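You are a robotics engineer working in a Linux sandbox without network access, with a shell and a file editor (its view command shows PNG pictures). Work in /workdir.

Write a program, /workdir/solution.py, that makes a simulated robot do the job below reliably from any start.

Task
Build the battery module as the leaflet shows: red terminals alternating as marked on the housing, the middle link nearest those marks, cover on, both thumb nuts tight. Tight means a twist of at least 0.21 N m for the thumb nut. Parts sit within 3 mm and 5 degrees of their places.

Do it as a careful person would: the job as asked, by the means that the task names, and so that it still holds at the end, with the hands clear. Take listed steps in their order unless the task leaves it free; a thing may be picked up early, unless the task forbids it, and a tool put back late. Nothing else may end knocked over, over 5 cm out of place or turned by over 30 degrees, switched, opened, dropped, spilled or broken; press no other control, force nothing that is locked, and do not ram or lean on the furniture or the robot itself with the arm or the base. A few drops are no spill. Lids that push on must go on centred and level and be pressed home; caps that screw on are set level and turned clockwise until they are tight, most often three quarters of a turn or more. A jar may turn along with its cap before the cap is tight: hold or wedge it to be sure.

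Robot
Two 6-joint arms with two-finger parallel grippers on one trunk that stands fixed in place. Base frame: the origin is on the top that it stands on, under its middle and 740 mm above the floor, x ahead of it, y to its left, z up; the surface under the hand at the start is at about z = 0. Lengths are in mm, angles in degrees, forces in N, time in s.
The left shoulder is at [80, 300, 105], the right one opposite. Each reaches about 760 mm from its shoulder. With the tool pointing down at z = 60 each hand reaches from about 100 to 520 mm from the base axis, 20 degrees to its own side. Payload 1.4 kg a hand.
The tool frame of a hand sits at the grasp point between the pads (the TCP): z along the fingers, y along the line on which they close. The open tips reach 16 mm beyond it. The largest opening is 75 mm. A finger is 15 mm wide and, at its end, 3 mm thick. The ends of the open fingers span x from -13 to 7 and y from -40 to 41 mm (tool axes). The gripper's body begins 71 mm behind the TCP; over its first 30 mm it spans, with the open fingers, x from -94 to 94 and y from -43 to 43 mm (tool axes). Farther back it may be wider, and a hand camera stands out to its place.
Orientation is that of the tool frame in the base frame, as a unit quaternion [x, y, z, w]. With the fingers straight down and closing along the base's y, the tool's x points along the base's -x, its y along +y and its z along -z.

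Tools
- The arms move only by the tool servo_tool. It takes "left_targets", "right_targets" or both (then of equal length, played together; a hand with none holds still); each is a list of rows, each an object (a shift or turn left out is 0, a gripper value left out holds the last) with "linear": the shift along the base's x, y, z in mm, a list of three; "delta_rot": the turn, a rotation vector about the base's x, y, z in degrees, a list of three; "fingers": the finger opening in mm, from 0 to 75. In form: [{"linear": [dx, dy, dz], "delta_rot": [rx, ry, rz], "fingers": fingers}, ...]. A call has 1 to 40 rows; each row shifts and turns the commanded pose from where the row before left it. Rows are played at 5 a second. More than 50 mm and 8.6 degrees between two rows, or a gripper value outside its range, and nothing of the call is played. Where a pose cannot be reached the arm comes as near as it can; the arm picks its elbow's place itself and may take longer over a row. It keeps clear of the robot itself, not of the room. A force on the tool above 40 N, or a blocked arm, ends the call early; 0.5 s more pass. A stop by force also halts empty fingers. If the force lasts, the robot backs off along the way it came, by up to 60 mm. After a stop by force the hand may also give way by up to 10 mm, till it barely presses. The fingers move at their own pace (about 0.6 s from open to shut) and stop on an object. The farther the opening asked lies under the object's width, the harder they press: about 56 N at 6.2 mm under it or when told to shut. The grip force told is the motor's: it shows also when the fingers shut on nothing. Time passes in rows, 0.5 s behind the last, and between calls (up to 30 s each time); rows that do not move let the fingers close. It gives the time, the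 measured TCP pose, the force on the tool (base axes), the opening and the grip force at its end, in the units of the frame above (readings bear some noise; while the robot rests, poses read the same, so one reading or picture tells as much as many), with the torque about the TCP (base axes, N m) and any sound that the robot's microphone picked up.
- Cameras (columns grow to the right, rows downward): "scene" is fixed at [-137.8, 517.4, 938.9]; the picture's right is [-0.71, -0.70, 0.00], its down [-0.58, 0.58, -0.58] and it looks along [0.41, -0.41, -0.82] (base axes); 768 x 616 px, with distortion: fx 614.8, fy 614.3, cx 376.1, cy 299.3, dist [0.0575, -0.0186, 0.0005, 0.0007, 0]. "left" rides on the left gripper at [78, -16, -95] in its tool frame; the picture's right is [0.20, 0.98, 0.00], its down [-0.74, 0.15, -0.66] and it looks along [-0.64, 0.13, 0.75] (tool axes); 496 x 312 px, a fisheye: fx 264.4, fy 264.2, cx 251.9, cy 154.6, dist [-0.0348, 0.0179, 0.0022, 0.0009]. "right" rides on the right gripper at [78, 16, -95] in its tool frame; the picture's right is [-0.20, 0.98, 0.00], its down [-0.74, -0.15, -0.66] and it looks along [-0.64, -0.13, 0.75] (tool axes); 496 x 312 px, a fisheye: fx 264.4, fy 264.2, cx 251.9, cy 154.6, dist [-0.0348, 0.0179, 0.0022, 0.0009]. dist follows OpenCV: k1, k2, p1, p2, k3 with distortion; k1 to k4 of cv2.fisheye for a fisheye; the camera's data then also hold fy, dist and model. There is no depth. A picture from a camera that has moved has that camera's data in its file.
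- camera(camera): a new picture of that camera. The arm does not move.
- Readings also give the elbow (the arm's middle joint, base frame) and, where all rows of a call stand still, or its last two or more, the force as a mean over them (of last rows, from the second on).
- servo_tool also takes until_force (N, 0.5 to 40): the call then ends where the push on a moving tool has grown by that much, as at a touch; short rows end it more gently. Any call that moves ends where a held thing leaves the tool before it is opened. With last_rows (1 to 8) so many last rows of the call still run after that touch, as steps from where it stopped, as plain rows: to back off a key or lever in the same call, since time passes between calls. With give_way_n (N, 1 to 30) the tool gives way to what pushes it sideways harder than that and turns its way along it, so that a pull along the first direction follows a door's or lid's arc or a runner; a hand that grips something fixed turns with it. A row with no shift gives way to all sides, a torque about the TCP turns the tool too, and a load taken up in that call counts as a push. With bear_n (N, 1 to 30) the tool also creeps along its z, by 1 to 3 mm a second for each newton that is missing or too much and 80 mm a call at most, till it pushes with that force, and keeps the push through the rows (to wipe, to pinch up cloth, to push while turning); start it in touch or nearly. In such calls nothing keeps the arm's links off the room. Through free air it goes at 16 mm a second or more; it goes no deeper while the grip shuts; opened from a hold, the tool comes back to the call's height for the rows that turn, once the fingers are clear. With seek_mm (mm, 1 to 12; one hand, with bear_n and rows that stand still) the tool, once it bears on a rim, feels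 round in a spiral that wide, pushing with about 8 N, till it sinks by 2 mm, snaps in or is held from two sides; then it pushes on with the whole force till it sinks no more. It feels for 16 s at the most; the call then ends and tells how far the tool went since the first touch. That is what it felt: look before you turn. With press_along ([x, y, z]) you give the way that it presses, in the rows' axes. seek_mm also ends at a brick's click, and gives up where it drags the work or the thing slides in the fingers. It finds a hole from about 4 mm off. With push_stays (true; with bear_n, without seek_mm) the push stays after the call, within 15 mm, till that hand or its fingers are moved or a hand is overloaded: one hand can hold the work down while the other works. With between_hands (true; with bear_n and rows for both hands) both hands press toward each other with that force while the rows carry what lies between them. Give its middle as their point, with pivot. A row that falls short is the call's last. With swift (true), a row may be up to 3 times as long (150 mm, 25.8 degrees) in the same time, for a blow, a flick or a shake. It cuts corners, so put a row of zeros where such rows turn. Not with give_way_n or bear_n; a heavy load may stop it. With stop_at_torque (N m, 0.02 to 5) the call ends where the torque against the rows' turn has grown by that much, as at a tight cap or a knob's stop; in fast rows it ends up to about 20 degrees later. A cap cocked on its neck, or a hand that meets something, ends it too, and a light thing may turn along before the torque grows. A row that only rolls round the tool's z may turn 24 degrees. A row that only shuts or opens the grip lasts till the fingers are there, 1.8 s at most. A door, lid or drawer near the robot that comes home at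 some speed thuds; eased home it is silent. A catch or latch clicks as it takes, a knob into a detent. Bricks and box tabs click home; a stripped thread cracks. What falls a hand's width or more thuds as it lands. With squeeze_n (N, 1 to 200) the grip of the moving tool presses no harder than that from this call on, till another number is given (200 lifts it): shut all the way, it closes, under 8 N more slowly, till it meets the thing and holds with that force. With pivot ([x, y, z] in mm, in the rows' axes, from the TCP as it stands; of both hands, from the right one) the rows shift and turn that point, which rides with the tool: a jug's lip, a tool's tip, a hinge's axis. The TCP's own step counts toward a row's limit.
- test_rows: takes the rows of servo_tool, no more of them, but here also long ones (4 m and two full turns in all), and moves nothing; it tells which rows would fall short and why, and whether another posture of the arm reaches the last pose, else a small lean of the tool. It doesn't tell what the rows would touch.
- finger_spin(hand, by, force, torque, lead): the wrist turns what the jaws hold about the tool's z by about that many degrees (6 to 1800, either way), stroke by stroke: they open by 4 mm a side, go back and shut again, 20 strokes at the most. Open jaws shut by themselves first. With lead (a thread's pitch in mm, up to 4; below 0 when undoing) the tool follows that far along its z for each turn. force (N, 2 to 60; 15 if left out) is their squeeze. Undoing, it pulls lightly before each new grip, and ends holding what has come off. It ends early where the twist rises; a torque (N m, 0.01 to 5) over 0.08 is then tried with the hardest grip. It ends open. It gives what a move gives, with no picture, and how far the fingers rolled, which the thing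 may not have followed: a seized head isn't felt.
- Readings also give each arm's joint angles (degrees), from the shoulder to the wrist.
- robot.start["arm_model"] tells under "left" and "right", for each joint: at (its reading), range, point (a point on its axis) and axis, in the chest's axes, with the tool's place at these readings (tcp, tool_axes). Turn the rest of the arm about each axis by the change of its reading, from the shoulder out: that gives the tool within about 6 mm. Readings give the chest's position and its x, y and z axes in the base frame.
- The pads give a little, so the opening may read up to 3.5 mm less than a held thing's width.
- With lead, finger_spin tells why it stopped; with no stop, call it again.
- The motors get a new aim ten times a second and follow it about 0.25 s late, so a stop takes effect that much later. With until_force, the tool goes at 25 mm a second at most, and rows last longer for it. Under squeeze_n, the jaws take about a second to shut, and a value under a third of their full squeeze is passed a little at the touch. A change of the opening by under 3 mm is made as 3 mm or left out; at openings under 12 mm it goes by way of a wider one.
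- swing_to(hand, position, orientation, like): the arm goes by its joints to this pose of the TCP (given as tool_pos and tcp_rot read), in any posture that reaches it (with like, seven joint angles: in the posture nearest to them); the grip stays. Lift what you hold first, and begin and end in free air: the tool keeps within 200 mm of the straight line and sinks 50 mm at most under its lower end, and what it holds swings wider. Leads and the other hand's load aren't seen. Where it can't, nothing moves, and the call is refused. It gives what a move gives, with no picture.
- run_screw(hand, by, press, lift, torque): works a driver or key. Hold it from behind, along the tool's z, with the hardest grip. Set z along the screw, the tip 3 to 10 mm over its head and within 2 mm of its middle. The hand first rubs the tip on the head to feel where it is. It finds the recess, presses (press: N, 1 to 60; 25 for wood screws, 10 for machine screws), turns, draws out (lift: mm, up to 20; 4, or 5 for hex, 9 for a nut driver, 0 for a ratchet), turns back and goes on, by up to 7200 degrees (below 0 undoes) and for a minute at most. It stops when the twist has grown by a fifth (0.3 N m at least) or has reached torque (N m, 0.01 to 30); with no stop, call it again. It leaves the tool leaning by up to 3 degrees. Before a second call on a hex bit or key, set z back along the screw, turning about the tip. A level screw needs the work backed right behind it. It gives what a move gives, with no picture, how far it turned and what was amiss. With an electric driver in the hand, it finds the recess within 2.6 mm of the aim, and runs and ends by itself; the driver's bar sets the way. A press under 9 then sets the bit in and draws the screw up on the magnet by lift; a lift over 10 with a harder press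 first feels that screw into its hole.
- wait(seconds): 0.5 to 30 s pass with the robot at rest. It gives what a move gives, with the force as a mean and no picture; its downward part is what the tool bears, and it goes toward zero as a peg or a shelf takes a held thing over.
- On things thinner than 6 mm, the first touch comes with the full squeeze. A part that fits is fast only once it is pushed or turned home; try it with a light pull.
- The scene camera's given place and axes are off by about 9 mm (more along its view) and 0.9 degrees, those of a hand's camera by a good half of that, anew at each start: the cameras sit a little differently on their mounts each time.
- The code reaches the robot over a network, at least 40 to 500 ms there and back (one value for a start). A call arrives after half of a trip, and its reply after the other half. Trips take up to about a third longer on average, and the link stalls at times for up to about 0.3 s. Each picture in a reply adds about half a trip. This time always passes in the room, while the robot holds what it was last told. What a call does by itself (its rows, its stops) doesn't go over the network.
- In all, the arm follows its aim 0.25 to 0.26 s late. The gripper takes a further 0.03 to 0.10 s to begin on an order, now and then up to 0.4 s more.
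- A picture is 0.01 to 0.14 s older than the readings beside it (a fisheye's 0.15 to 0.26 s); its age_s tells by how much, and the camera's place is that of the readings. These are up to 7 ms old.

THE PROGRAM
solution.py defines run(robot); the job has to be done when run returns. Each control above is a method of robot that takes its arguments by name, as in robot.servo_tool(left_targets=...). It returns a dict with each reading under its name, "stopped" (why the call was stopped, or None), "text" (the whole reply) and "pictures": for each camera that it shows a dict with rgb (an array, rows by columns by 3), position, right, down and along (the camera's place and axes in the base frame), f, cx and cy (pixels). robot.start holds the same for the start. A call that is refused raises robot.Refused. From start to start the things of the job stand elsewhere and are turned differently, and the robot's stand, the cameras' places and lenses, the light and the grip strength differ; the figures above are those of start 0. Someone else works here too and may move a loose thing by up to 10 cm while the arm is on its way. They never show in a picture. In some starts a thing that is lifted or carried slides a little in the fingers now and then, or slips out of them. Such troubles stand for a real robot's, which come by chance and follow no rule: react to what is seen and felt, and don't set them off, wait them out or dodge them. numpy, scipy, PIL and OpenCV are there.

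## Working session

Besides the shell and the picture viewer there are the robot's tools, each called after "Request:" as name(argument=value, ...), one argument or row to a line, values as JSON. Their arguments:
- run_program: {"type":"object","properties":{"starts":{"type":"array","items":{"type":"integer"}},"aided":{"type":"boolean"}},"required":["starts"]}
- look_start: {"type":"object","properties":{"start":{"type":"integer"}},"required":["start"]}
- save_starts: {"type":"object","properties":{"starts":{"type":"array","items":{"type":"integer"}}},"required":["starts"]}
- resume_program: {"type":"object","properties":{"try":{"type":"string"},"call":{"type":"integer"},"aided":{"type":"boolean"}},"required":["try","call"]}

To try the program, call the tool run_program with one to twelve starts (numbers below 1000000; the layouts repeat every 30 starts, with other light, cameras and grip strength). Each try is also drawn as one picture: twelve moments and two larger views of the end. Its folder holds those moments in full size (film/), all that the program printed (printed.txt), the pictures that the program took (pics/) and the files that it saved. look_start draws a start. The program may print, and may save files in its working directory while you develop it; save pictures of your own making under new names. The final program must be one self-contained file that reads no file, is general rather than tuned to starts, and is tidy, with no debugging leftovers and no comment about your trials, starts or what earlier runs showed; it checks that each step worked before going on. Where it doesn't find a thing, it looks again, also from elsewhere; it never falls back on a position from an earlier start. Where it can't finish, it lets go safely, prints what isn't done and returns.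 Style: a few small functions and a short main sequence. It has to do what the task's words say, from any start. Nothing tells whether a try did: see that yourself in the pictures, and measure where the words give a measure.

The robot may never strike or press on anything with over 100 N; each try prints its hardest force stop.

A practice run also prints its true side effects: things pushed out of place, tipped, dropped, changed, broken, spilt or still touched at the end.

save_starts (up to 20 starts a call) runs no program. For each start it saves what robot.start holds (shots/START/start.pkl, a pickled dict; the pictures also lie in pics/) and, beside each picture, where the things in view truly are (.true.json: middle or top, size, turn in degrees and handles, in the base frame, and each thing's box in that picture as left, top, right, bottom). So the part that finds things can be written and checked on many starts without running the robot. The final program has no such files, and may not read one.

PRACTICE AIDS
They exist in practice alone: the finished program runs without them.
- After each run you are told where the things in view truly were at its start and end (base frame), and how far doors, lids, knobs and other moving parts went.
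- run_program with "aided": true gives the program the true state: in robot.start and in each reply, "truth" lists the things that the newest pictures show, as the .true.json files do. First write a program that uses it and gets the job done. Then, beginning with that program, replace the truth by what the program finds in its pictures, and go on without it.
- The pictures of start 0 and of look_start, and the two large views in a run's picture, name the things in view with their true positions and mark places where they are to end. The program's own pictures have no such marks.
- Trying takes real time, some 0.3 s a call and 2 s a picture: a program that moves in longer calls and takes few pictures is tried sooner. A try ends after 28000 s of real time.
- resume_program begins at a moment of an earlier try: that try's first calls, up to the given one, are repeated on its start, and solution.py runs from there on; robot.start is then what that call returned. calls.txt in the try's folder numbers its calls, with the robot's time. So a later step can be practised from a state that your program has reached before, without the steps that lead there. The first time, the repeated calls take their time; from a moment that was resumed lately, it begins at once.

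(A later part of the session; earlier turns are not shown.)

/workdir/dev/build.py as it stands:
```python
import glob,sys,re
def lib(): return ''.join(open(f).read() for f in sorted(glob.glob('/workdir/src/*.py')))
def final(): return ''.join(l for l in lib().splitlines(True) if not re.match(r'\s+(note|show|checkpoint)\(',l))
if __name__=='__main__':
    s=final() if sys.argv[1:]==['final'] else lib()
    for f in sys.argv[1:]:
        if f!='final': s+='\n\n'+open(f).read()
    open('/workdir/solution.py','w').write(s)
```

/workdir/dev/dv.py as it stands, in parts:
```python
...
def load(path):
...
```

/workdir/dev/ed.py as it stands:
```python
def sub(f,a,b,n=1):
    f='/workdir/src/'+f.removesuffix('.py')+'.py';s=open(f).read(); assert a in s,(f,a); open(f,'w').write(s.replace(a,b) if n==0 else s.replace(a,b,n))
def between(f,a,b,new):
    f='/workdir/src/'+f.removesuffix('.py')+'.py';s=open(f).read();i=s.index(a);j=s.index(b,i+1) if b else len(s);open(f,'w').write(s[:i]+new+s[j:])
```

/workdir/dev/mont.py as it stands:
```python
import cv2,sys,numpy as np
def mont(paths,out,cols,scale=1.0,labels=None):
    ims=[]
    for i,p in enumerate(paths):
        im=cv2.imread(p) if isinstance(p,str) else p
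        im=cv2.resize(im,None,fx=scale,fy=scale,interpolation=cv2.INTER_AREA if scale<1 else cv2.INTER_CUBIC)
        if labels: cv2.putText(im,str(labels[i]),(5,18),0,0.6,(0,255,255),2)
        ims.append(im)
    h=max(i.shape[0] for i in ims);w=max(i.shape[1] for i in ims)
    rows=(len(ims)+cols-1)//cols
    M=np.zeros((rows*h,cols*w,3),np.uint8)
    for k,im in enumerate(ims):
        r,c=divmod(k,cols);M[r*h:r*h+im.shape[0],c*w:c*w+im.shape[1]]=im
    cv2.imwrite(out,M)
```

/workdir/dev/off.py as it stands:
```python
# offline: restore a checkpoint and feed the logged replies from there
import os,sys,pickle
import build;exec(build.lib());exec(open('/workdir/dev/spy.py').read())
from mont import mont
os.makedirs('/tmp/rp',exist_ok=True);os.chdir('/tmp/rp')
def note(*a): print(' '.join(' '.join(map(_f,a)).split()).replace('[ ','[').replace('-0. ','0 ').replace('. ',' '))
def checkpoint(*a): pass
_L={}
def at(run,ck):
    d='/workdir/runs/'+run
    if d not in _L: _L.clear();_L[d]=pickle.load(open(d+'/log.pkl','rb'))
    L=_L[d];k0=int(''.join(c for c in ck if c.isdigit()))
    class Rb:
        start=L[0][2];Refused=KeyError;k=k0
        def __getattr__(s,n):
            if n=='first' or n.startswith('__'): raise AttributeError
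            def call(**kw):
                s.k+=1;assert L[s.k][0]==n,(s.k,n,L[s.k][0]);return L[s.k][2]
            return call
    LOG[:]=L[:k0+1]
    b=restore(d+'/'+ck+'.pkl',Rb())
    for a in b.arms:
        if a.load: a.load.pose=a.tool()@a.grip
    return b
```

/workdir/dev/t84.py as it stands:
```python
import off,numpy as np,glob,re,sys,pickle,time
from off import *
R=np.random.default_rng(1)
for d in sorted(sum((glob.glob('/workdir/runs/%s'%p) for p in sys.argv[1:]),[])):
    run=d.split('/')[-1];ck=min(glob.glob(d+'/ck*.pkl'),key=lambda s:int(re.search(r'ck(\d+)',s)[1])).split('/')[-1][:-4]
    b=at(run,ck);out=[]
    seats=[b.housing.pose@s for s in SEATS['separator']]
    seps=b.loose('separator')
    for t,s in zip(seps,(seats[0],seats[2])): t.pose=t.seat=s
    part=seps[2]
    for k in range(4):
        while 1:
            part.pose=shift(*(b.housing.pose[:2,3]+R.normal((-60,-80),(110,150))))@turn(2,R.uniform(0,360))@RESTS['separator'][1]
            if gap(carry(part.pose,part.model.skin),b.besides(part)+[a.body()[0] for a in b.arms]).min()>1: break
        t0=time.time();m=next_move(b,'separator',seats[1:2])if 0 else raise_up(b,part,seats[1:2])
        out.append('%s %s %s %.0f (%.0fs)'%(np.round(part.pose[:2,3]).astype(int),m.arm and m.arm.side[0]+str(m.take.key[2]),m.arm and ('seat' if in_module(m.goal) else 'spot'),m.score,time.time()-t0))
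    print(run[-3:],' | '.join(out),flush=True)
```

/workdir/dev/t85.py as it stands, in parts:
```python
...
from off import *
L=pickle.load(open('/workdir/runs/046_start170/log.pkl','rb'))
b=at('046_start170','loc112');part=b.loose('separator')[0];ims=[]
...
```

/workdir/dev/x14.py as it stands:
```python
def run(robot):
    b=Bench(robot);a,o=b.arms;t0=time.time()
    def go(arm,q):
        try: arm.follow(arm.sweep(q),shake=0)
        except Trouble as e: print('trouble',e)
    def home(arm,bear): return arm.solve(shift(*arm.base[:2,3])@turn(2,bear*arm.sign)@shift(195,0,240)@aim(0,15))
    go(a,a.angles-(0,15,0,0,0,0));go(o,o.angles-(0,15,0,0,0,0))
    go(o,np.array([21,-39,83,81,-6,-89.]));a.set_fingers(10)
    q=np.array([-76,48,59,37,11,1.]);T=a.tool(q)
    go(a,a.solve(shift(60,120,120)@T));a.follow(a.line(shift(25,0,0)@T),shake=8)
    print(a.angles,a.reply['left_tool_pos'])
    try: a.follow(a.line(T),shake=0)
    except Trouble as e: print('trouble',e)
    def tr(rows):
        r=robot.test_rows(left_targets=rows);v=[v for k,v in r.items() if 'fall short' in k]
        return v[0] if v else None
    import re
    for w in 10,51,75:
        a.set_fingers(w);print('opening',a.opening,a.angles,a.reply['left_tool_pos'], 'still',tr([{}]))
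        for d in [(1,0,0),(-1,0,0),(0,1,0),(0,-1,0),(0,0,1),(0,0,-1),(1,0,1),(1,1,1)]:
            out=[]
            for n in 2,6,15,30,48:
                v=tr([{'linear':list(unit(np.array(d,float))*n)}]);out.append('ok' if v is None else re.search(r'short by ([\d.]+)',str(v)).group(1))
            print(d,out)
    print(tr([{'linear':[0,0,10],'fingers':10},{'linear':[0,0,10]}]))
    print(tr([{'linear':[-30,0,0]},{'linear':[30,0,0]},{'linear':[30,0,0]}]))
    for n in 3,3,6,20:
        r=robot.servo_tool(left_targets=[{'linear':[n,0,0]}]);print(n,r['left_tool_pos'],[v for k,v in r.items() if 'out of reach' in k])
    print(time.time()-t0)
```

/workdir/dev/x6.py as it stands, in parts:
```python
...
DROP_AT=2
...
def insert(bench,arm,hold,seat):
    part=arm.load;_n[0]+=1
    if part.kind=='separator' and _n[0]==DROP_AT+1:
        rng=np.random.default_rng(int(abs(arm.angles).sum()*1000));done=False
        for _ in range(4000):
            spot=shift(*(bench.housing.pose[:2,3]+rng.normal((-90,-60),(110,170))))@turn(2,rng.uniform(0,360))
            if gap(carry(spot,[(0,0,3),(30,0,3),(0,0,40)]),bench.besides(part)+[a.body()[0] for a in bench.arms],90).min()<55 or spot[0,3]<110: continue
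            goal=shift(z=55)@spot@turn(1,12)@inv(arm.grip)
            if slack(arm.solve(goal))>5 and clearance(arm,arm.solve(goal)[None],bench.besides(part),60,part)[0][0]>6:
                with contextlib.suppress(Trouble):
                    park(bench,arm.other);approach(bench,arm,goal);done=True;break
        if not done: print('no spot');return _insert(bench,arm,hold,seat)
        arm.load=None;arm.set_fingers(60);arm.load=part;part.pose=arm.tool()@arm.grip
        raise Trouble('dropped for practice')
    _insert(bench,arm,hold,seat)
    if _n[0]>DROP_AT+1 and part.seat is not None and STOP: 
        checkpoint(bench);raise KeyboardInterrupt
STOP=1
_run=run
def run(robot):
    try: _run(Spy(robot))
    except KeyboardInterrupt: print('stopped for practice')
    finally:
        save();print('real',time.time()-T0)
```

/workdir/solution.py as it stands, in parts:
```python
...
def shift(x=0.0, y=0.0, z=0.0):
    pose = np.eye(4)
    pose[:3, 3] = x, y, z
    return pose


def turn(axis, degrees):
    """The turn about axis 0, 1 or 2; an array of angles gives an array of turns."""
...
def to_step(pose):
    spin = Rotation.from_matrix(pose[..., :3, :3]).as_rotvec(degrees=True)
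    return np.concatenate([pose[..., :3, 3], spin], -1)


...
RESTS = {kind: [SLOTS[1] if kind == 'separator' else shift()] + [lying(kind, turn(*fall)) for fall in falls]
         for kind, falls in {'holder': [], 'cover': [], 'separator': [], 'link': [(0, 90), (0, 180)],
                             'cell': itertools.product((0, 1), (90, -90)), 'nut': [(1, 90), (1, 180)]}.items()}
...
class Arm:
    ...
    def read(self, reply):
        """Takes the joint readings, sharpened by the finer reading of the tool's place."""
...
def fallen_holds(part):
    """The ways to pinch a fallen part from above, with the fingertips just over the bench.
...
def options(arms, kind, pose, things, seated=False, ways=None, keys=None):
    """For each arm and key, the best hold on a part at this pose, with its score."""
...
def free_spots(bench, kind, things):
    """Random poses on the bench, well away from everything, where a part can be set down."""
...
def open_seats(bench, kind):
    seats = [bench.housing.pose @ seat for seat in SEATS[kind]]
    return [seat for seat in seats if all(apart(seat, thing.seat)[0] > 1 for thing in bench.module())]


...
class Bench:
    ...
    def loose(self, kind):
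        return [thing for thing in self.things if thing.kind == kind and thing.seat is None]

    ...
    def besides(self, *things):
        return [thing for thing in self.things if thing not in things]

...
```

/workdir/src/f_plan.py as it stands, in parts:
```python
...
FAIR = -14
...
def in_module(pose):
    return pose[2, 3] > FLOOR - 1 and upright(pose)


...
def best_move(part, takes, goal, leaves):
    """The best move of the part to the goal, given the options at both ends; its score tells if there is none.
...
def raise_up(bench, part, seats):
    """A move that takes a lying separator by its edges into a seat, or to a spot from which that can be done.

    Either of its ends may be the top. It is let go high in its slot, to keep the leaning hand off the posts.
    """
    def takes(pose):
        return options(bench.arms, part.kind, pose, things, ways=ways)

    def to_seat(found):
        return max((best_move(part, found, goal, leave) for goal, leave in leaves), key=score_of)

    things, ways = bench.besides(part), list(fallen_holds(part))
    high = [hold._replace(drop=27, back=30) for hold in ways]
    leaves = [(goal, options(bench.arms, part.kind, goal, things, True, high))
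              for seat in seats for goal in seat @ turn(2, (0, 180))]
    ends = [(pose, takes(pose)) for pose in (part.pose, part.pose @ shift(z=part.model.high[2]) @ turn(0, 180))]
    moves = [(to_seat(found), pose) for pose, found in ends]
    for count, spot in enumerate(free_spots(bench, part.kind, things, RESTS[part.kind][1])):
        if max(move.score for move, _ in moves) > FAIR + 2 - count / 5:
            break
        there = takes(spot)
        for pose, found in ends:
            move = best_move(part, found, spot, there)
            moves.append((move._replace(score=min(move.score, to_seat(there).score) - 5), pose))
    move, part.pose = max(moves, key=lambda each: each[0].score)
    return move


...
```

```bash
cd /workdir/runs; ls 046_start169 | head -50; cat ../dev/spy.py | head -60
```

```text
calls.txt
ck107.pkl
ck142.pkl
ck192.pkl
ck33.pkl
ck62.pkl
ck86.pkl
film
film.png
loc113.pkl
loc116.pkl
loc146.pkl
loc149.pkl
loc36.pkl
loc38.pkl
loc65.pkl
loc67.pkl
loc88.pkl
loc90.pkl
log.pkl
mea130.pkl
mea161.pkl
mea166.pkl
mea187.pkl
mea190.pkl
mea46.pkl
mea50.pkl
mea60.pkl
mea74.pkl
mea84.pkl
mis99.pkl
notes.txt
pics
printed.txt
solution.py
v037_loc.jpg
v039_loc.jpg
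v048_mea.jpg
v052_mea.jpg
v062_mea.jpg
v066_loc.jpg
v068_loc.jpg
v076_mea.jpg
v086_mea.jpg
v089_loc.jpg
v091_loc.jpg
v114_loc.jpg
v117_loc.jpg
v132_mea.jpg
v147_loc.jpg
import pickle,time,os
LOG=[];T0=time.time()
np.set_printoptions(precision=2,suppress=True,linewidth=200)
def _f(x):
    if isinstance(x,np.ndarray) and x.shape==(4,4): return str(np.round(to_step(x),1))
    if isinstance(x,tuple): return '('+','.join(map(_f,x))+')'
    if isinstance(x,(float,np.floating)): return '%.2f'%x
    return str(x)
def note(*a):
    with open('notes.txt','a') as f: print('[%d c%.0f r%.0f]'%(len(LOG)-1,next((r['clock'] for _,_,r in LOG[::-1] if 'clock' in r),0),time.time()-T0),' '.join(' '.join(map(_f,a)).replace('[ ','[ ').split()).replace('[ ','[').replace('-0. ','0 ').replace('. ',' '),file=f)
class Spy:
    def __init__(s,robot): s.r=robot;s.start=robot.start;s.Refused=robot.Refused;LOG.append(('start',{},robot.start))
    def __getattr__(s,name):
        if name.startswith('__') or name=='first': raise AttributeError(name)
        def call(**kw):
            r=getattr(s.r,name)(**kw);LOG.append((name,kw,r));return r
        return call
def save(): pickle.dump(LOG,open('log.pkl','wb'))
def checkpoint(bench,name='ck'):
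    R=bench.robot;bench.robot=None
    for a in bench.arms: a.robot=None
    def pack(t): return dict(kind=t.kind,pose=t.pose,seat=t.seat)
    d=dict(start=getattr(R,'first',LOG[0][2]),things=[pack(t) for t in bench.things],lost=[pack(t) for t in bench.lost],overview=bench.overview,area=bench.area,
      arms=[{k:getattr(a,k) for k in('errors','sightings','places','bias','command','mount','angles','opening','reading','drift','grip')}|{'hold':a.hold and tuple(a.hold)}|{'gain':a.lens.gain,'load':bench.things.index(a.load) if a.load else None} for a in bench.arms])
    pickle.dump(d,open('%s%d.pkl'%(name,len(LOG)-1),'wb'))
    if name=='ck': note('checkpoint')
    bench.robot=R
    for a in bench.arms: a.robot=R
def restore(path,robot):
    d=pickle.load(open(path,'rb'));start=robot.start
    robot.start=pickle.load(open(os.path.dirname(path)+'/log.pkl','rb'))[0][2] if 'start' not in d else d['start']
    b=Bench(robot);first=robot.start;robot.start=start;robot.first=first
    def un(x): t=Thing(x['kind'],x['pose']);t.seat=x.get('seat');t.old=x.get('placed');return t
    b.things=[un(x) for x in d['things']];b.lost=[un(x) for x in d['lost']];b.overview=d['overview'];b.area=d['area'];b.housing=b.things[0]
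    b.housing.seat=b.housing.pose
    for t in b.things:
        if t.old:
            s=min((b.housing.pose@s for s in SEATS[t.kind]),key=lambda s:apart(s,t.pose)[0])
            t.seat=t.pose=s@turn(2,180*(apart(s,t.pose)[1]>90))
    for a,x in zip(b.arms,d['arms']):
        for k,v in x.items():
            if k not in('gain','load'): setattr(a,k,v)
        if x.get('hold'): a.hold=Hold(*(x['hold'] if len(x['hold'])==9 else x['hold'][:7]+(0,)+x['hold'][7:]))
        a.load=None if x['load'] is None else b.things[x['load']]
    return b
def draw(view,things,scene=None,k=2,gamma=.7):
    im=cv2.resize((np.clip(view.image[...,::-1],0,1)**gamma*255).astype(np.uint8),None,fx=k,fy=k,interpolation=cv2.INTER_CUBIC)
    for th in things:
        o=Outline(view,th,scene or things)
        if not len(o.pixels): continue
        g,w=o.gaps(2)
        for u,t,gg,ww in zip(o.pixels,o.tangents,g,w):
            p=(u+.5)*k-.5
            cv2.line(im,tuple(((p-t*k*.7)*16).astype(int)),tuple(((p+t*k*.7)*16).astype(int)),(255,255,0) if ww>.5 and abs(gg)<1 else (255,0,255),1,cv2.LINE_AA,4)
    return im[::-1,::-1].copy() if view.fisheye else im
def show(name,views,things,scene):
    cv2.imwrite('v%03d_%s.jpg'%(len(LOG)-1,name),np.vstack([draw(v,things,scene) for v in views]),[1,92])
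```

```bash
cd /workdir/runs; for d in 045* 046*; do echo == $d; awk '/dropped for/{f=1} f' $d/notes.txt | grep -E "MOVE|tap|lowered|rubbed|MISHAP|placed" | cut -c1-190 | tail -16; done
```

```text
== 045_start169
[45 c99 r86] MISHAP dropped for practice
[53 c119 r99] MOVE separator right (72,90,18) 60 0 0 0 -2.78 [413.5 -400.7 8 0 0 79.9] [372.9 -142.1 16 0 0 91.1]
[72 c179 r141] tap 0 [-0.1 -0.1 42.6 0.1 0.1 -0.1] [0 0 0 0 0 0.]
[73 c183 r144] lowered 27 [-0.4 -0.1 28.3 0 0 -0.1] [4.4 3.2 3.6]
[74 c187 r147] lowered -3 [0 -0.6 -0.4 -0.3 -0.3 0 ] [-2.1 0 -1.4]
[78 c191 r152] placed True [0.3 0.8 -0.1 0.3 0.3 0.2]
== 045_start182
[47 c113 r100] MISHAP dropped for practice
[57 c130 r112] MOVE separator right (87,0,-57) 60 0 0 27 -4.06 [81.3 -599.7 2 -37.5 84.2 37.5] [363.3 -137.6 16 0 0 89.2]
[79 c182 r145] tap 0 [0 -0.3 43.9 -0.2 0.3 0.1] [0 0 0 0 0 0.]
[80 c185 r148] lowered 27 [0.4 -0.2 27.4 0.1 -0.1 0 ] [0.8 -0.8 -1.4]
[81 c188 r150] lowered 27 [-0.4 0.1 27.4 0.2 -0.1 0 ] [-1 0.1 -1.7]
[85 c192 r154] placed True [-0.1 0.7 0.9 0.5 0 0.5]
== 046_start169
[107 c259 r241] MOVE separator right (87,0,126) 60 0 0 0 -12.78 [161.6 -189.5 2 -85.6 57 85.6] [169.2 55.7 2 -59.5 75 59.5]
[134 c318 r286] lowered -3 [-0.5 -0.2 0.7 0.1 -0.3 0 ] [0.9 1.9 1.3]
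[142 c332 r299] MOVE separator left (87,0,66) 60 0 0 27 -7.81 [166.7 53.1 2 -60.1 74.7 60.1] [372.6 -103.7 16 0 0 -88.9]
[172 c406 r365] tap 0 [0.9 0.2 45.7 0.1 -0.2 -0.1] [0 0 0 0 0 -0.]
[173 c409 r369] lowered 27 [7.2 5.4 38.5 1.6 -1.6 -0.4] [1.5 0.3 1.8]
[174 c413 r373] rubbed 32 [2.5 3.7 39.6 1 -1.3 -0.1] [1.8 -3.8 -0.5]
[175 c418 r378] rubbed 32 [4.6 2.7 36.8 0.7 -0.9 -0.3] [4.6 -5.2 -1.9]
[176 c422 r382] rubbed 32 [4.6 3.8 35.4 0.6 -0.8 -0.6] [3.5 -6 -2.3]
[177 c425 r385] lowered 27 [1.9 -1.7 25.4 -0.3 -0.3 -0.2] [0.6 -1.4 -0.9]
[181 c440 r396] tap 1 [-0.5 -1.6 41.7 -0.2 0.5 0 ] [0 0 0 0 0 -0.]
[182 c443 r398] lowered 27 [4 -0.9 38.3 0.1 -1.4 -0.4] [1.2 -0.1 2.2]
[183 c447 r401] rubbed 32 [1 3.3 35.9 0.5 -0.4 0.2] [4.7 -5 -1.1]
[184 c451 r404] lowered 27 [0.7 -1.5 23.2 -0.3 0.3 -0.4] [0.9 0.1 -2.1]
[185 c453 r406] lowered 27 [0 -0.1 23.6 -0.2 0.2 -0.4] [4.6 -2.9 -0.5]
[189 c456 r410] placed True [-0.2 0.6 3.4 -0.6 0.5 -0.2]
[192 c462 r415] placed True [-0.1 0.2 0.5 -0.3 0.3 0.4]
== 046_start170
[92 c242 r222] MISHAP dropped for practice
[107 c273 r249] MOVE separator right (87,0,-60) 60 0 0 0 -25.62 [246.8 -474.4 2 -55.1 77.3 55.1] [323.8 262.2 2 94 49.2 -94 ]
[113 c298 r269] MISHAP the separator is no longer where it was
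== 046_start186
[109 c299 r251] MISHAP dropped for practice
[119 c314 r264] MOVE separator left (87,0,63) 60 0 0 27 -13.52 [240 368.8 2 -70.5 68.5 70.5] [401.2 160.2 16 0 0 45.7]
[147 c416 r348] tap 0 [0 0.2 43.4 0.2 0 -0.1] [0 0 0 0 0 -0.]
[148 c420 r352] lowered 27 [-0.1 0.4 24.7 0.3 0.1 0.1] [-1 1.4 -2.7]
[149 c423 r354] lowered 27 [0.2 -0.8 26.1 0 0 0 ] [0.1 -0.1 -1.9]
[153 c427 r361] placed True [0.6 0.4 -0.5 -0.1 0.3 -0.1]
== 046_start189
[119 c391 r325] MISHAP dropped for practice
[126 c407 r337] MOVE separator right (87,0,-63) 60 0 0 0 -13.54 [316 -132 2 122.1 10.5 -122.1] [342.2 -176.6 2 93.1 50.1 -93.1]
[155 c478 r391] lowered -3 [-0.2 0.8 -1 0 0.1 0 ] [1.5 -0.3 3.7]
[162 c492 r403] MOVE separator right (87,0,57) 60 0 0 27 -8.79 [347.2 -176.5 2 93.6 49.5 -93.6] [371 201.9 16 0 0 92.8]
[201 c629 r519] tap 0 [-0.3 -1.6 43.5 -0.1 0 -0.1] [0 0 0 0 0 0.]
[202 c633 r523] lowered 27 [0.9 1.4 31.1 -0.1 -0.1 0.3] [-3.1 -4.2 -1.7]
[203 c636 r526] lowered 27 [0.1 0 28.7 -0.1 0 0.1] [-0.2 0.2 -1.4]
[207 c640 r531] placed True [0.8 0.1 -3.6 0.9 0.1 0 ]
[210 c646 r536] placed True [0.1 0.3 0.1 0.3 -0.1 -0.1]
```

```bash
cd /workdir/dev; export OMP_NUM_THREADS=1 OPENBLAS_NUM_THREADS=1; python3 - <<'E'
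from ed import *
sub('f_plan',"high = [hold._replace(drop=27, back=30) for hold in ways]","high = [hold._replace(drop=27, back=30, cost=max(abs(hold.key[2]) - 60, 0) / 1.5) for hold in ways]")
E
(timeout 150 python3 t84.py '043*' '046_start186' > o1.txt 2>&1 &  timeout 150 python3 t84.py '046_start169' '046_start170' '046_start189' > o2.txt 2>&1; wait); cat o1.txt o2.txt
```

```text
150 [214  39] r63 seat -10 (0s) | [224  27] l108 spot -11 (0s) | [210  47] r60 seat -6 (0s) | [331 -60] r81 spot -11 (1s)
166 [ 226 -198] r63 seat -9 (0s) | [190  47] r-90 spot -11 (1s) | [ 205 -128] r54 seat -6 (0s) | [173 198] l96 spot -11 (1s)
186 [ 406 -179] r-72 spot -11 (1s) | [266 473] l60 seat -10 (0s) | [ 389 -145] r-78 spot -11 (1s) | [157 349] l99 spot -20 (3s)
169 [ 216 -164] r57 seat -6 (0s) | [ 226 -175] r57 seat -5 (0s) | [  60 -455] r66 seat -17 (1s) | [ 212 -155] r60 seat -7 (1s)
170 [ 174 -393] None None -inf (5s) | [  84 -237] l-81 spot -11 (1s) | [  59 -233] l-72 spot -18 (3s) | [108  36] l-93 spot -18 (3s)
189 [231 190] r-66 spot -11 (1s) | [191 -20] r60 seat -7 (0s) | [251  18] r66 seat -12 (0s) | [165 101] r99 spot -15 (2s)
```

```bash
cd /workdir/dev; python3 - <<'E'
import pickle
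L=pickle.load(open('/workdir/runs/046_start170/log.pkl','rb'))
p=L[0][2]['left_tool_pos'];print(p)
s=open('x6.py').read()
s=s.replace("def run(robot):\n","def run(robot):\n    global DROP_AT\n    p=robot.start['left_tool_pos'];DROP_AT=2 if abs(p[0]-%r)+abs(p[1]-%r)<.3 else int(round(p[0]*10))%%2\n    print('drop at',DROP_AT)\n"%(float(p[0]),float(p[1])))
s=s.replace("if _n[0]>DROP_AT+1 and part.seat is not None and STOP: ","if not open_seats(bench,'separator') and STOP: ")
open('x7.py','w').write(s)
E
cat x7.py | tail -14; python3 build.py spy.py x7.py; python3 -c "import ast;ast.parse(open('/workdir/solution.py').read())"
```

```text
[299.6, 242.7, 133.7]
        raise Trouble('dropped for practice')
    _insert(bench,arm,hold,seat)
    if not open_seats(bench,'separator') and STOP: 
        checkpoint(bench);raise KeyboardInterrupt
STOP=1
_run=run
def run(robot):
    global DROP_AT
    p=robot.start['left_tool_pos'];DROP_AT=2 if abs(p[0]-299.6)+abs(p[1]-242.7)<.3 else int(round(p[0]*10))%2
    print('drop at',DROP_AT)
    try: _run(Spy(robot))
    except KeyboardInterrupt: print('stopped for practice')
    finally:
        save();print('real',time.time()-T0)
```

Request:
run_program(
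  starts=[170,150,166,188],
  aided=true,
)

```text
start 170: the program ran to its end; ended at 274 s after 101 calls; force stops 0; side effects: none; picture: runs/047_start170/film.png
truly, at the start (base frame, mm): small cell middle [13.0, 114.0, 54.0], turned 127.0 degrees; small cell middle [302.0, 73.0, 54.0], turned -164.0 degrees; small cell middle [150.0, -10.0, 54.0], turned 100.0 degrees; small cell middle [105.0, -81.0, 54.0], turned 82.0 degrees; cell separator middle [534.0, -170.0, 55.0], turned -56.0 degrees; cell link middle [358.0, -363.0, 9.0], turned -30.0 degrees; cell separator middle [557.0, -205.0, 55.0], turned -56.0 degrees; cell link middle [455.0, -340.0, 9.0], turned -15.0 degrees; cell separator middle [581.0, -240.0, 55.0], turned -56.0 degrees; cell link middle [333.0, -512.0, 9.0], turned 47.0 degrees; module cover middle [228.0, -192.0, 13.0], turned -57.0 degrees; thumb nut middle [218.0, 123.0, 8.0], turned 145.0 degrees; thumb nut middle [382.0, -304.0, 8.0], turned 135.0 degrees; slotted holder middle [557.0, -205.0, 17.0], turned -56.0 degrees; module housing middle [334.0, -90.0, 77.0], turned -45.0 degrees; leaflet middle [556.0, 67.0, 133.0], turned -44.0 degrees
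truly, at the end (base frame, mm): small cell middle [13.0, 114.0, 54.0], turned 127.0 degrees; small cell middle [302.0, 73.0, 54.0], turned -164.0 degrees; small cell middle [150.0, -10.0, 54.0], turned 100.0 degrees; small cell middle [105.0, -81.0, 54.0], turned 82.0 degrees; cell separator middle [308.0, -62.0, 63.0], turned -45.0 degrees; cell link middle [358.0, -363.0, 9.0], turned -30.0 degrees; cell separator middle [386.0, -555.0, 2.0], turned 11.0 degrees; cell link middle [455.0, -340.0, 9.0], turned -15.0 degrees; cell separator middle [361.0, -116.0, 63.0], turned -45.0 degrees; cell link middle [333.0, -512.0, 9.0], turned 47.0 degrees; module cover middle [228.0, -192.0, 13.0], turned -57.0 degrees; thumb nut middle [218.0, 123.0, 8.0], turned 145.0 degrees; thumb nut middle [382.0, -304.0, 8.0], turned 135.0 degrees; module housing middle [334.0, -90.0, 77.0], turned -45.0 degrees; slotted holder middle [557.0, -205.0, 17.0], turned -56.0 degrees
drop at 2
Mishap: dropped for practice
Not done: no separator can be brought to its place; 1 x separator not fitted; 4 x cell not fitted; 3 x link not fitted; 1 x cover not fitted; 2 x nut not fitted
real 253.72795915603638

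start 150: the program ran to its end; ended at 396 s after 147 calls; force stops 0; side effects: none; picture: runs/047_start150/film.png
truly, at the start (base frame, mm): small cell middle [134.0, 155.0, 54.0], turned 142.0 degrees; small cell middle [282.0, 525.0, 54.0], turned 6.0 degrees; small cell middle [491.0, 20.0, 54.0], turned -24.0 degrees; small cell middle [347.0, 517.0, 54.0], turned 37.0 degrees; cell separator middle [473.0, -123.0, 55.0], turned -100.0 degrees; cell link middle [175.0, -104.0, 9.0], turned -78.0 degrees; cell separator middle [466.0, -165.0, 55.0], turned -100.0 degrees; cell link middle [218.0, -160.0, 9.0], turned 179.0 degrees; cell separator middle [458.0, -206.0, 55.0], turned -100.0 degrees; cell link middle [266.0, -312.0, 9.0], turned 105.0 degrees; module cover middle [237.0, 210.0, 13.0], turned -79.0 degrees; thumb nut middle [405.0, 307.0, 8.0], turned 102.0 degrees; thumb nut middle [109.0, -101.0, 8.0], turned 172.0 degrees; slotted holder middle [466.0, -165.0, 17.0], turned -100.0 degrees; module housing middle [373.0, 100.0, 77.0], turned -90.0 degrees; leaflet middle [640.0, 11.0, 133.0], turned -90.0 degrees
truly, at the end (base frame, mm): small cell middle [134.0, 155.0, 54.0], turned 142.0 degrees; small cell middle [282.0, 525.0, 54.0], turned 6.0 degrees; small cell middle [491.0, 20.0, 54.0], turned -24.0 degrees; small cell middle [347.0, 517.0, 54.0], turned 37.0 degrees; cell separator middle [374.0, 137.0, 63.0], turned -90.0 degrees; cell link middle [175.0, -104.0, 9.0], turned -78.0 degrees; cell separator middle [373.0, 62.0, 63.0], turned -90.0 degrees; cell link middle [218.0, -160.0, 9.0], turned 179.0 degrees; cell separator middle [373.0, 100.0, 63.0], turned 90.0 degrees; cell link middle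 [266.0, -312.0, 9.0], turned 105.0 degrees; module cover middle [237.0, 210.0, 13.0], turned -79.0 degrees; thumb nut middle [405.0, 307.0, 8.0], turned 102.0 degrees; thumb nut middle [109.0, -101.0, 8.0], turned 172.0 degrees; module housing middle [373.0, 100.0, 77.0], turned -90.0 degrees; leaflet middle [640.0, 11.0, 133.0], turned -90.0 degrees; slotted holder middle [466.0, -165.0, 17.0], turned -100.0 degrees
drop at 0
Mishap: dropped for practice
stopped for practice
real 360.5147957801819

start 166: the program ran to its end; ended at 492 s after 183 calls; force stops 0; side effects: none; picture: runs/047_start166/film.png
truly, at the start (base frame, mm): small cell middle [490.0, 86.0, 54.0], turned -63.0 degrees; small cell middle [456.0, 346.0, 54.0], turned 128.0 degrees; small cell middle [348.0, 326.0, 54.0], turned -138.0 degrees; small cell middle [227.0, 390.0, 54.0], turned 116.0 degrees; cell separator middle [418.0, -116.0, 55.0], turned -61.0 degrees; cell link middle [153.0, 6.0, 9.0], turned 83.0 degrees; cell separator middle [439.0, -153.0, 55.0], turned -61.0 degrees; cell link middle [269.0, -76.0, 9.0], turned 53.0 degrees; cell separator middle [459.0, -190.0, 55.0], turned -61.0 degrees; cell link middle [181.0, -197.0, 9.0], turned 76.0 degrees; module cover middle [155.0, 125.0, 13.0], turned 164.0 degrees; thumb nut middle [202.0, 308.0, 8.0], turned -14.0 degrees; thumb nut middle [244.0, 17.0, 8.0], turned -176.0 degrees; slotted holder middle [439.0, -153.0, 17.0], turned -61.0 degrees; module housing middle [373.0, 100.0, 77.0], turned -90.0 degrees; leaflet middle [642.0, 100.0, 133.0], turned -90.0 degrees
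truly, at the end (base frame, mm): small cell middle [490.0, 86.0, 54.0], turned -63.0 degrees; small cell middle [456.0, 346.0, 54.0], turned 128.0 degrees; small cell middle [348.0, 326.0, 54.0], turned -138.0 degrees; small cell middle [227.0, 390.0, 54.0], turned 116.0 degrees; cell separator middle [373.0, 100.0, 63.0], turned 90.0 degrees; cell link middle [153.0, 6.0, 9.0], turned 83.0 degrees; cell separator middle [373.0, 62.0, 63.0], turned -90.0 degrees; cell link middle [269.0, -76.0, 9.0], turned 53.0 degrees; cell separator middle [372.0, 138.0, 63.0], turned -90.0 degrees; cell link middle [181.0, -197.0, 9.0], turned 76.0 degrees; module cover middle [155.0, 125.0, 13.0], turned 164.0 degrees; thumb nut middle [202.0, 308.0, 8.0], turned -14.0 degrees; thumb nut middle [244.0, 17.0, 8.0], turned -176.0 degrees; module housing middle [373.0, 100.0, 77.0], turned -90.0 degrees; leaflet middle [642.0, 100.0, 133.0], turned -90.0 degrees; slotted holder middle [439.0, -153.0, 17.0], turned -61.0 degrees
drop at 0
Mishap: dropped for practice
stopped for practice
real 463.3647131919861

start 188: the program ran to its end; ended at 445 s after 195 calls; force stops 0; side effects: none; picture: runs/047_start188/film.png
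truly, at the start (base frame, mm): small cell middle [14.0, 133.0, 54.0], turned -18.0 degrees; small cell middle [518.0, 453.0, 54.0], turned -77.0 degrees; small cell middle [167.0, 313.0, 54.0], turned -33.0 degrees; small cell middle [334.0, 437.0, 54.0], turned 29.0 degrees; cell separator middle [466.0, -74.0, 55.0], turned -122.0 degrees; cell link middle [270.0, -99.0, 9.0], turned -46.0 degrees; cell separator middle [444.0, -109.0, 55.0], turned -122.0 degrees; cell link middle [339.0, -90.0, 9.0], turned 78.0 degrees; cell separator middle [422.0, -145.0, 55.0], turned -122.0 degrees; cell link middle [176.0, -161.0, 9.0], turned 14.0 degrees; module cover middle [251.0, 158.0, 13.0], turned -89.0 degrees; thumb nut middle [491.0, 373.0, 8.0], turned 3.0 degrees; thumb nut middle [244.0, -21.0, 8.0], turned -97.0 degrees; module housing middle [373.0, 150.0, 77.0], turned -90.0 degrees; slotted holder middle [444.0, -109.0, 17.0], turned -122.0 degrees; leaflet middle [634.0, 122.0, 133.0], turned -89.0 degrees
truly, at the end (base frame, mm): small cell middle [14.0, 133.0, 54.0], turned -18.0 degrees; small cell middle [518.0, 453.0, 54.0], turned -77.0 degrees; small cell middle [166.0, 313.0, 54.0], turned -33.0 degrees; small cell middle [334.0, 437.0, 54.0], turned 29.0 degrees; cell separator middle [373.0, 112.0, 63.0], turned -90.0 degrees; cell link middle [270.0, -99.0, 9.0], turned -46.0 degrees; cell separator middle [373.0, 188.0, 63.0], turned -90.0 degrees; cell link middle [339.0, -90.0, 9.0], turned 78.0 degrees; cell separator middle [373.0, 150.0, 63.0], turned 90.0 degrees; module cover middle [251.0, 158.0, 13.0], turned -89.0 degrees; thumb nut middle [491.0, 373.0, 8.0], turned 3.0 degrees; thumb nut middle [244.0, -21.0, 8.0], turned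 -97.0 degrees; module housing middle [373.0, 150.0, 77.0], turned -90.0 degrees; slotted holder middle [444.0, -109.0, 17.0], turned -122.0 degrees; leaflet middle [634.0, 122.0, 133.0], turned -89.0 degrees
drop at 1
Mishap: dropped for practice
stopped for practice
real 417.12658190727234
```

```bash
cd /workdir/dev; cp final_044.py ../solution.py; ls ../runs/047_start170/*.pkl; tail -8 ../runs/047_start170/notes.txt | cut -c1-200; cat > t87.py <<'E'
import off,numpy as np,time
from off import *
b=at('047_start170','ck'+max((f[2:-4] for f in __import__('os').listdir('/workdir/runs/047_start170') if f.startswith('ck')),key=int))
part=[p for p in b.loose('separator')][0];print(to_step(part.pose))
seats=open_seats(b,'separator');things=b.besides(part);ways=list(fallen_holds(part))
high=[h._replace(drop=27,back=30) for h in ways]
for g in seats[0]@turn(2,(0,180)):
    print({(a.side,k[2]):round(s,1) for (a,k),(s,h) in options(b.arms,'separator',g,things,True,high).items()})
for pose in (part.pose, part.pose @ shift(z=part.model.high[2]) @ turn(0, 180)):
    print('take',{(a.side[0],k[2]):round(s,1) for (a,k),(s,h) in options(b.arms,'separator',pose,things,ways=ways).items()})
for i in range(4):
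    t=time.time();m=raise_up(b,part,seats);print(m.score,m.arm and m.arm.side,m.goal is not None and to_step(m.goal),time.time()-t)
print(sum(1 for _ in free_spots(b,'separator',things,RESTS['separator'][1])))
E
export OMP_NUM_THREADS=1 OPENBLAS_NUM_THREADS=1; python3 t87.py
```

```text
../runs/047_start170/ck31.pkl
../runs/047_start170/ck54.pkl
../runs/047_start170/ck78.pkl
../runs/047_start170/ck99.pkl
../runs/047_start170/loc34.pkl
../runs/047_start170/loc36.pkl
../runs/047_start170/loc56.pkl
../runs/047_start170/loc58.pkl
../runs/047_start170/loc81.pkl
../runs/047_start170/loc83.pkl
../runs/047_start170/log.pkl
../runs/047_start170/mea46.pkl
../runs/047_start170/mea52.pkl
../runs/047_start170/mea68.pkl
../runs/047_start170/mea76.pkl
../runs/047_start170/mis92.pkl
[92 c251 r235] MISHAP dropped for practice
[99 c266 r246] guess None 0.09 -44.39
[99 c266 r246] spot separator [329.3 -516.4 0 0 0 -44.4] 0.09 2 [0 0 1.]
[99 c266 r246] guess None 0.03 10.52
[99 c266 r246] spot separator [391.1 -541.5 0 0 0 10.5] 0.03 2 [0 0 1.]
[99 c266 r247] guess None 0.89 108.00
[99 c266 r247] spot separator [387.6 -568 0 0 0 108 ] 0.83 2 [-1 0 0.]
[99 c266 r247] checkpoint
[ 402.13 -612.6     2.    -82.32   59.81   82.32]
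{('left', 42): np.float64(-1.3), ('left', 45): np.float64(-1.3), ('left', 48): np.float64(-2.7), ('left', 51): np.float64(-2.6), ('left', 54): np.float64(-2.6), ('left', 57): np.float64(-2.6), ('left', 60): np.float64(-2.9), ('left', 63): np.float64(-3.5), ('left', 66): np.float64(-4.6), ('left', 69): np.float64(-4.4)}
{}
take {}
take {('r', 96): np.float64(-5.9), ('r', 99): np.float64(-3.9), ('r', 102): np.float64(-3.6), ('r', 105): np.float64(-3.4), ('r', 108): np.float64(-3.2), ('r', 111): np.float64(-3.1), ('r', 114): np.float64(-3.1), ('r', 117): np.float64(-3.0), ('r', 120): np.float64(-2.9), ('r', 123): np.float64(-2.9), ('r', 126): np.float64(-2.9), ('r', 129): np.float64(-2.8), ('r', 132): np.float64(-2.8), ('r', 135): np.float64(-2.8), ('r', 138): np.float64(-2.7)}
-inf None [ 332.27 -100.34   16.     -0.      0.    -44.78] 3.6288492679595947
-inf None [ 332.27 -100.34   16.     -0.      0.    -44.78] 3.4295709133148193
-inf None [ 332.27 -100.34   16.     -0.      0.    -44.78] 3.440685987472534
-inf None [ 332.27 -100.34   16.     -0.      0.    -44.78] 3.26709246635437
45
```

```bash
cd /workdir/dev; python3 - <<'E'
from ed import *
sub('f_plan',"""            move = best_move(part, found, spot, there)
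            moves.append((move._replace(score=min(move.score, to_seat(there).score) - 5), pose))
""","""            move = best_move(part, found, spot, there)
            moves.append((move._replace(score=min(move.score, onward) - 5), pose))
""")
sub('f_plan',"""        there = takes(spot)
""","""        there = takes(spot)
        onward = max(to_seat(there).score, FAIR - 12)
""")
E
cat > t88.py <<'E'
import off,numpy as np,time,sys
from off import *
b=at('047_start170','ck99')
part=[p for p in b.loose('separator')][0];p0=part.pose
seats=open_seats(b,'separator')
for rep in range(3):
    part.pose=p0;out=[]
    for i in range(8):
        m=raise_up(b,part,seats);out.append('%s%s %.0f %s'%(m.arm and m.arm.side[0],m.arm and m.take.key[2],m.score,m.goal[:2,3].round()))
        if not m.arm or in_module(m.goal): break
        part.pose=m.goal
    print(' | '.join(out),flush=True)
E
export OMP_NUM_THREADS=1 OPENBLAS_NUM_THREADS=1; timeout 100 python3 t88.py
```

```text
r138 -31 [294. 194.] | l-57 -10 [330. 195.] | l57 -5 [ 332. -100.]
r132 -31 [ 418. -429.] | r-42 -12 [308. 361.] | l57 -5 [ 332. -100.]
r132 -31 [ 416. -438.] | r-42 -12 [302. 363.] | l57 -6 [ 332. -100.]
```

```bash
cd /workdir/dev; python3 build.py final; cp ../solution.py final_048.py; rm -rf src_048; cp -r ../src src_048; python3 -c "import ast;ast.parse(open('/workdir/solution.py').read())"; awk 'length>120' ../solution.py; grep -n -E "note\(|show\(|checkpoint|pickle|open\(|truth" ../solution.py; python3 -m pyflakes ../solution.py 2>&1 | head; wc -l ../solution.py; diff final_044.py ../solution.py
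```

```text
1141:def terminals_show(views, pose):
1165:        thing.pose = max(thing.pose @ turn(2, (0, 180)), key=lambda pose: terminals_show(views, pose @ thing.rest))
python3.13: No module named pyflakes
1893 ../solution.py
92c92
< TABLE, STEEL, BLACK, AMBER, RED, BLUE, TAN, ORANGE, COPPER, BRASS, YELLOW, PAPER, HOLE, OTHER, BULK = range(15)
---
> TABLE, STEEL, BLACK, AMBER, RED, BLUE, TAN, PALE, ORANGE, COPPER, BRASS, YELLOW, PAPER, HOLE, OTHER, BULK = range(16)
253c253
<          for kind, falls in {'holder': [], 'cover': [], 'separator': [], 'link': [(0, 90), (0, 180)],
---
>          for kind, falls in {'holder': [], 'cover': [], 'separator': [(1, 90)], 'link': [(0, 90), (0, 180)],
262c262,265
<     """The things as one rigid body on the bench: as it rests now and, if it may be upset, in every other way."""
---
>     """The things as one rigid body on the bench: as it rests now and, if it may be upset, in every other way.
> 
>     A lying separator is so brightly lit that it may lose its colour.
>     """
267c270
<         solids = [(carry(slot, low), carry(slot, high), colour)
---
>         solids = [(carry(slot, low), carry(slot, high), PALE if colour == TAN and not upright(rest) else colour)
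286c289,290
<     BRASS: (60, 30, .35, .75, .1, 2), YELLOW: (49, 10, .46, 2, .35, 2), PAPER: (0, 999, -1, .22, .55, 9)}
---
>     BRASS: (60, 30, .35, .75, .1, 2), YELLOW: (49, 10, .46, 2, .35, 2), PAPER: (0, 999, -1, .22, .55, 9),
>     PALE: (350, 110, -1, .53, .15, 2)}
754c758
<                  'nut': [(10.5, range(0, 360, 15), 27.5)]}
---
>                  'nut': [(10.5, range(0, 360, 15), 27.5)], 'separator': [(87, (0, 180), 55)]}
871a876
>     above = .2 if part.kind == 'separator' else 2.5
876c881
<                 pose = inv(part.pose) @ shift(z=max(2.5 - carry(tool, tips)[:, 2].min(), 0)) @ tool
---
>                 pose = inv(part.pose) @ shift(z=max(above - carry(tool, tips)[:, 2].min(), 0)) @ tool
950c955
< def free_spots(bench, kind, things):
---
> def free_spots(bench, kind, things, rest=np.eye(4)):
954c959
<         pose = shift(*RANDOM.uniform((120, -520), (460, 520))) @ turn(2, RANDOM.uniform(0, 360))
---
>         pose = shift(*RANDOM.uniform((120, -520), (460, 520))) @ turn(2, RANDOM.uniform(0, 360)) @ rest
1006a1012,1040
> def raise_up(bench, part, seats):
>     """A move that takes a lying separator by its edges into a seat, or to a spot from which that can be done.
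> 
>     Either of its ends may be the top. It is let go high in its slot, to keep the leaning hand off the posts.
>     """
>     def takes(pose):
>         return options(bench.arms, part.kind, pose, things, ways=ways)
> 
>     def to_seat(found):
>         return max((best_move(part, found, goal, leave) for goal, leave in leaves), key=score_of)
> 
>     things, ways = bench.besides(part), list(fallen_holds(part))
>     high = [hold._replace(drop=27, back=30, cost=max(abs(hold.key[2]) - 60, 0) / 1.5) for hold in ways]
>     leaves = [(goal, options(bench.arms, part.kind, goal, things, True, high))
>               for seat in seats for goal in seat @ turn(2, (0, 180))]
>     ends = [(pose, takes(pose)) for pose in (part.pose, part.pose @ shift(z=part.model.high[2]) @ turn(0, 180))]
>     moves = [(to_seat(found), pose) for pose, found in ends]
>     for count, spot in enumerate(free_spots(bench, part.kind, things, RESTS[part.kind][1])):
>         if max(move.score for move, _ in moves) > FAIR + 2 - count / 5:
>             break
>         there = takes(spot)
>         onward = max(to_seat(there).score, FAIR - 12)
>         for pose, found in ends:
>             move = best_move(part, found, spot, there)
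>             moves.append((move._replace(score=min(move.score, onward) - 5), pose))
>     move, part.pose = max(moves, key=lambda each: each[0].score)
>     return move
> 
> 
1031c1065,1068
<     """The next move of a loose part toward a seat. Parts that will get harder to take go first, fallen ones last."""
---
>     """The next move of a loose part toward a seat. Parts that will get harder to take go first, fallen ones last.
> 
>     The middle seat is the one that a fallen separator can best be brought to, so it is filled last.
>     """
1034a1072,1074
>     for part in bench.loose('separator'):
>         if not upright(part.pose) and (move := raise_up(bench, part, seats)).arm:
>             return move
1041a1082
>     plan.sort(key=lambda move: kind == 'separator' and norm((move.goal - bench.housing.pose)[:2, 3]) < 5)
1048c1089
<         if part not in parts and (move := turn_over(bench, part)).arm:
---
>         if part not in parts and kind in TIPPING and (move := turn_over(bench, part)).arm:
1143,1144c1184,1187
<     votes = vote(views, colour, height, scene)[0] * area
<     for place in peaks(votes, 16 if shape.kind == 'holder' else 5, MARKS.get(shape.kind, [(0, 0, 0)]))[:2 * count + 4]:
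---
>     pale = PALE in shape.model.colours
>     votes = np.mean([vote(views, each, height, scene)[0] for each in [colour] + [PALE] * pale], axis=0) * area
>     blur = 16 if pale or shape.kind == 'holder' else 5
>     for place in peaks(votes, blur, MARKS.get(shape.kind, [(0, 0, 0)]))[:2 * count + 4]:
1484c1527
<     locate(bench, arm, part, 4 if part.kind == 'separator' else 16, .33, afresh=True)
---
>     locate(bench, arm, part, 4 if hold.width < 5 else 16, .33, afresh=True)
1488c1531,1535
<     arm.settle(grasp(hold, part.pose), 1.6)
---
>     if part.kind == 'separator' and not upright(part.pose):
>         # It lies so flat that the fingertips have to touch the bench.
>         arm.follow(arm.line(shift(z=-3) @ grasp(hold, part.pose), 3), shake=8, touching=True)
>     else:
>         arm.settle(grasp(hold, part.pose), 1.6)
```

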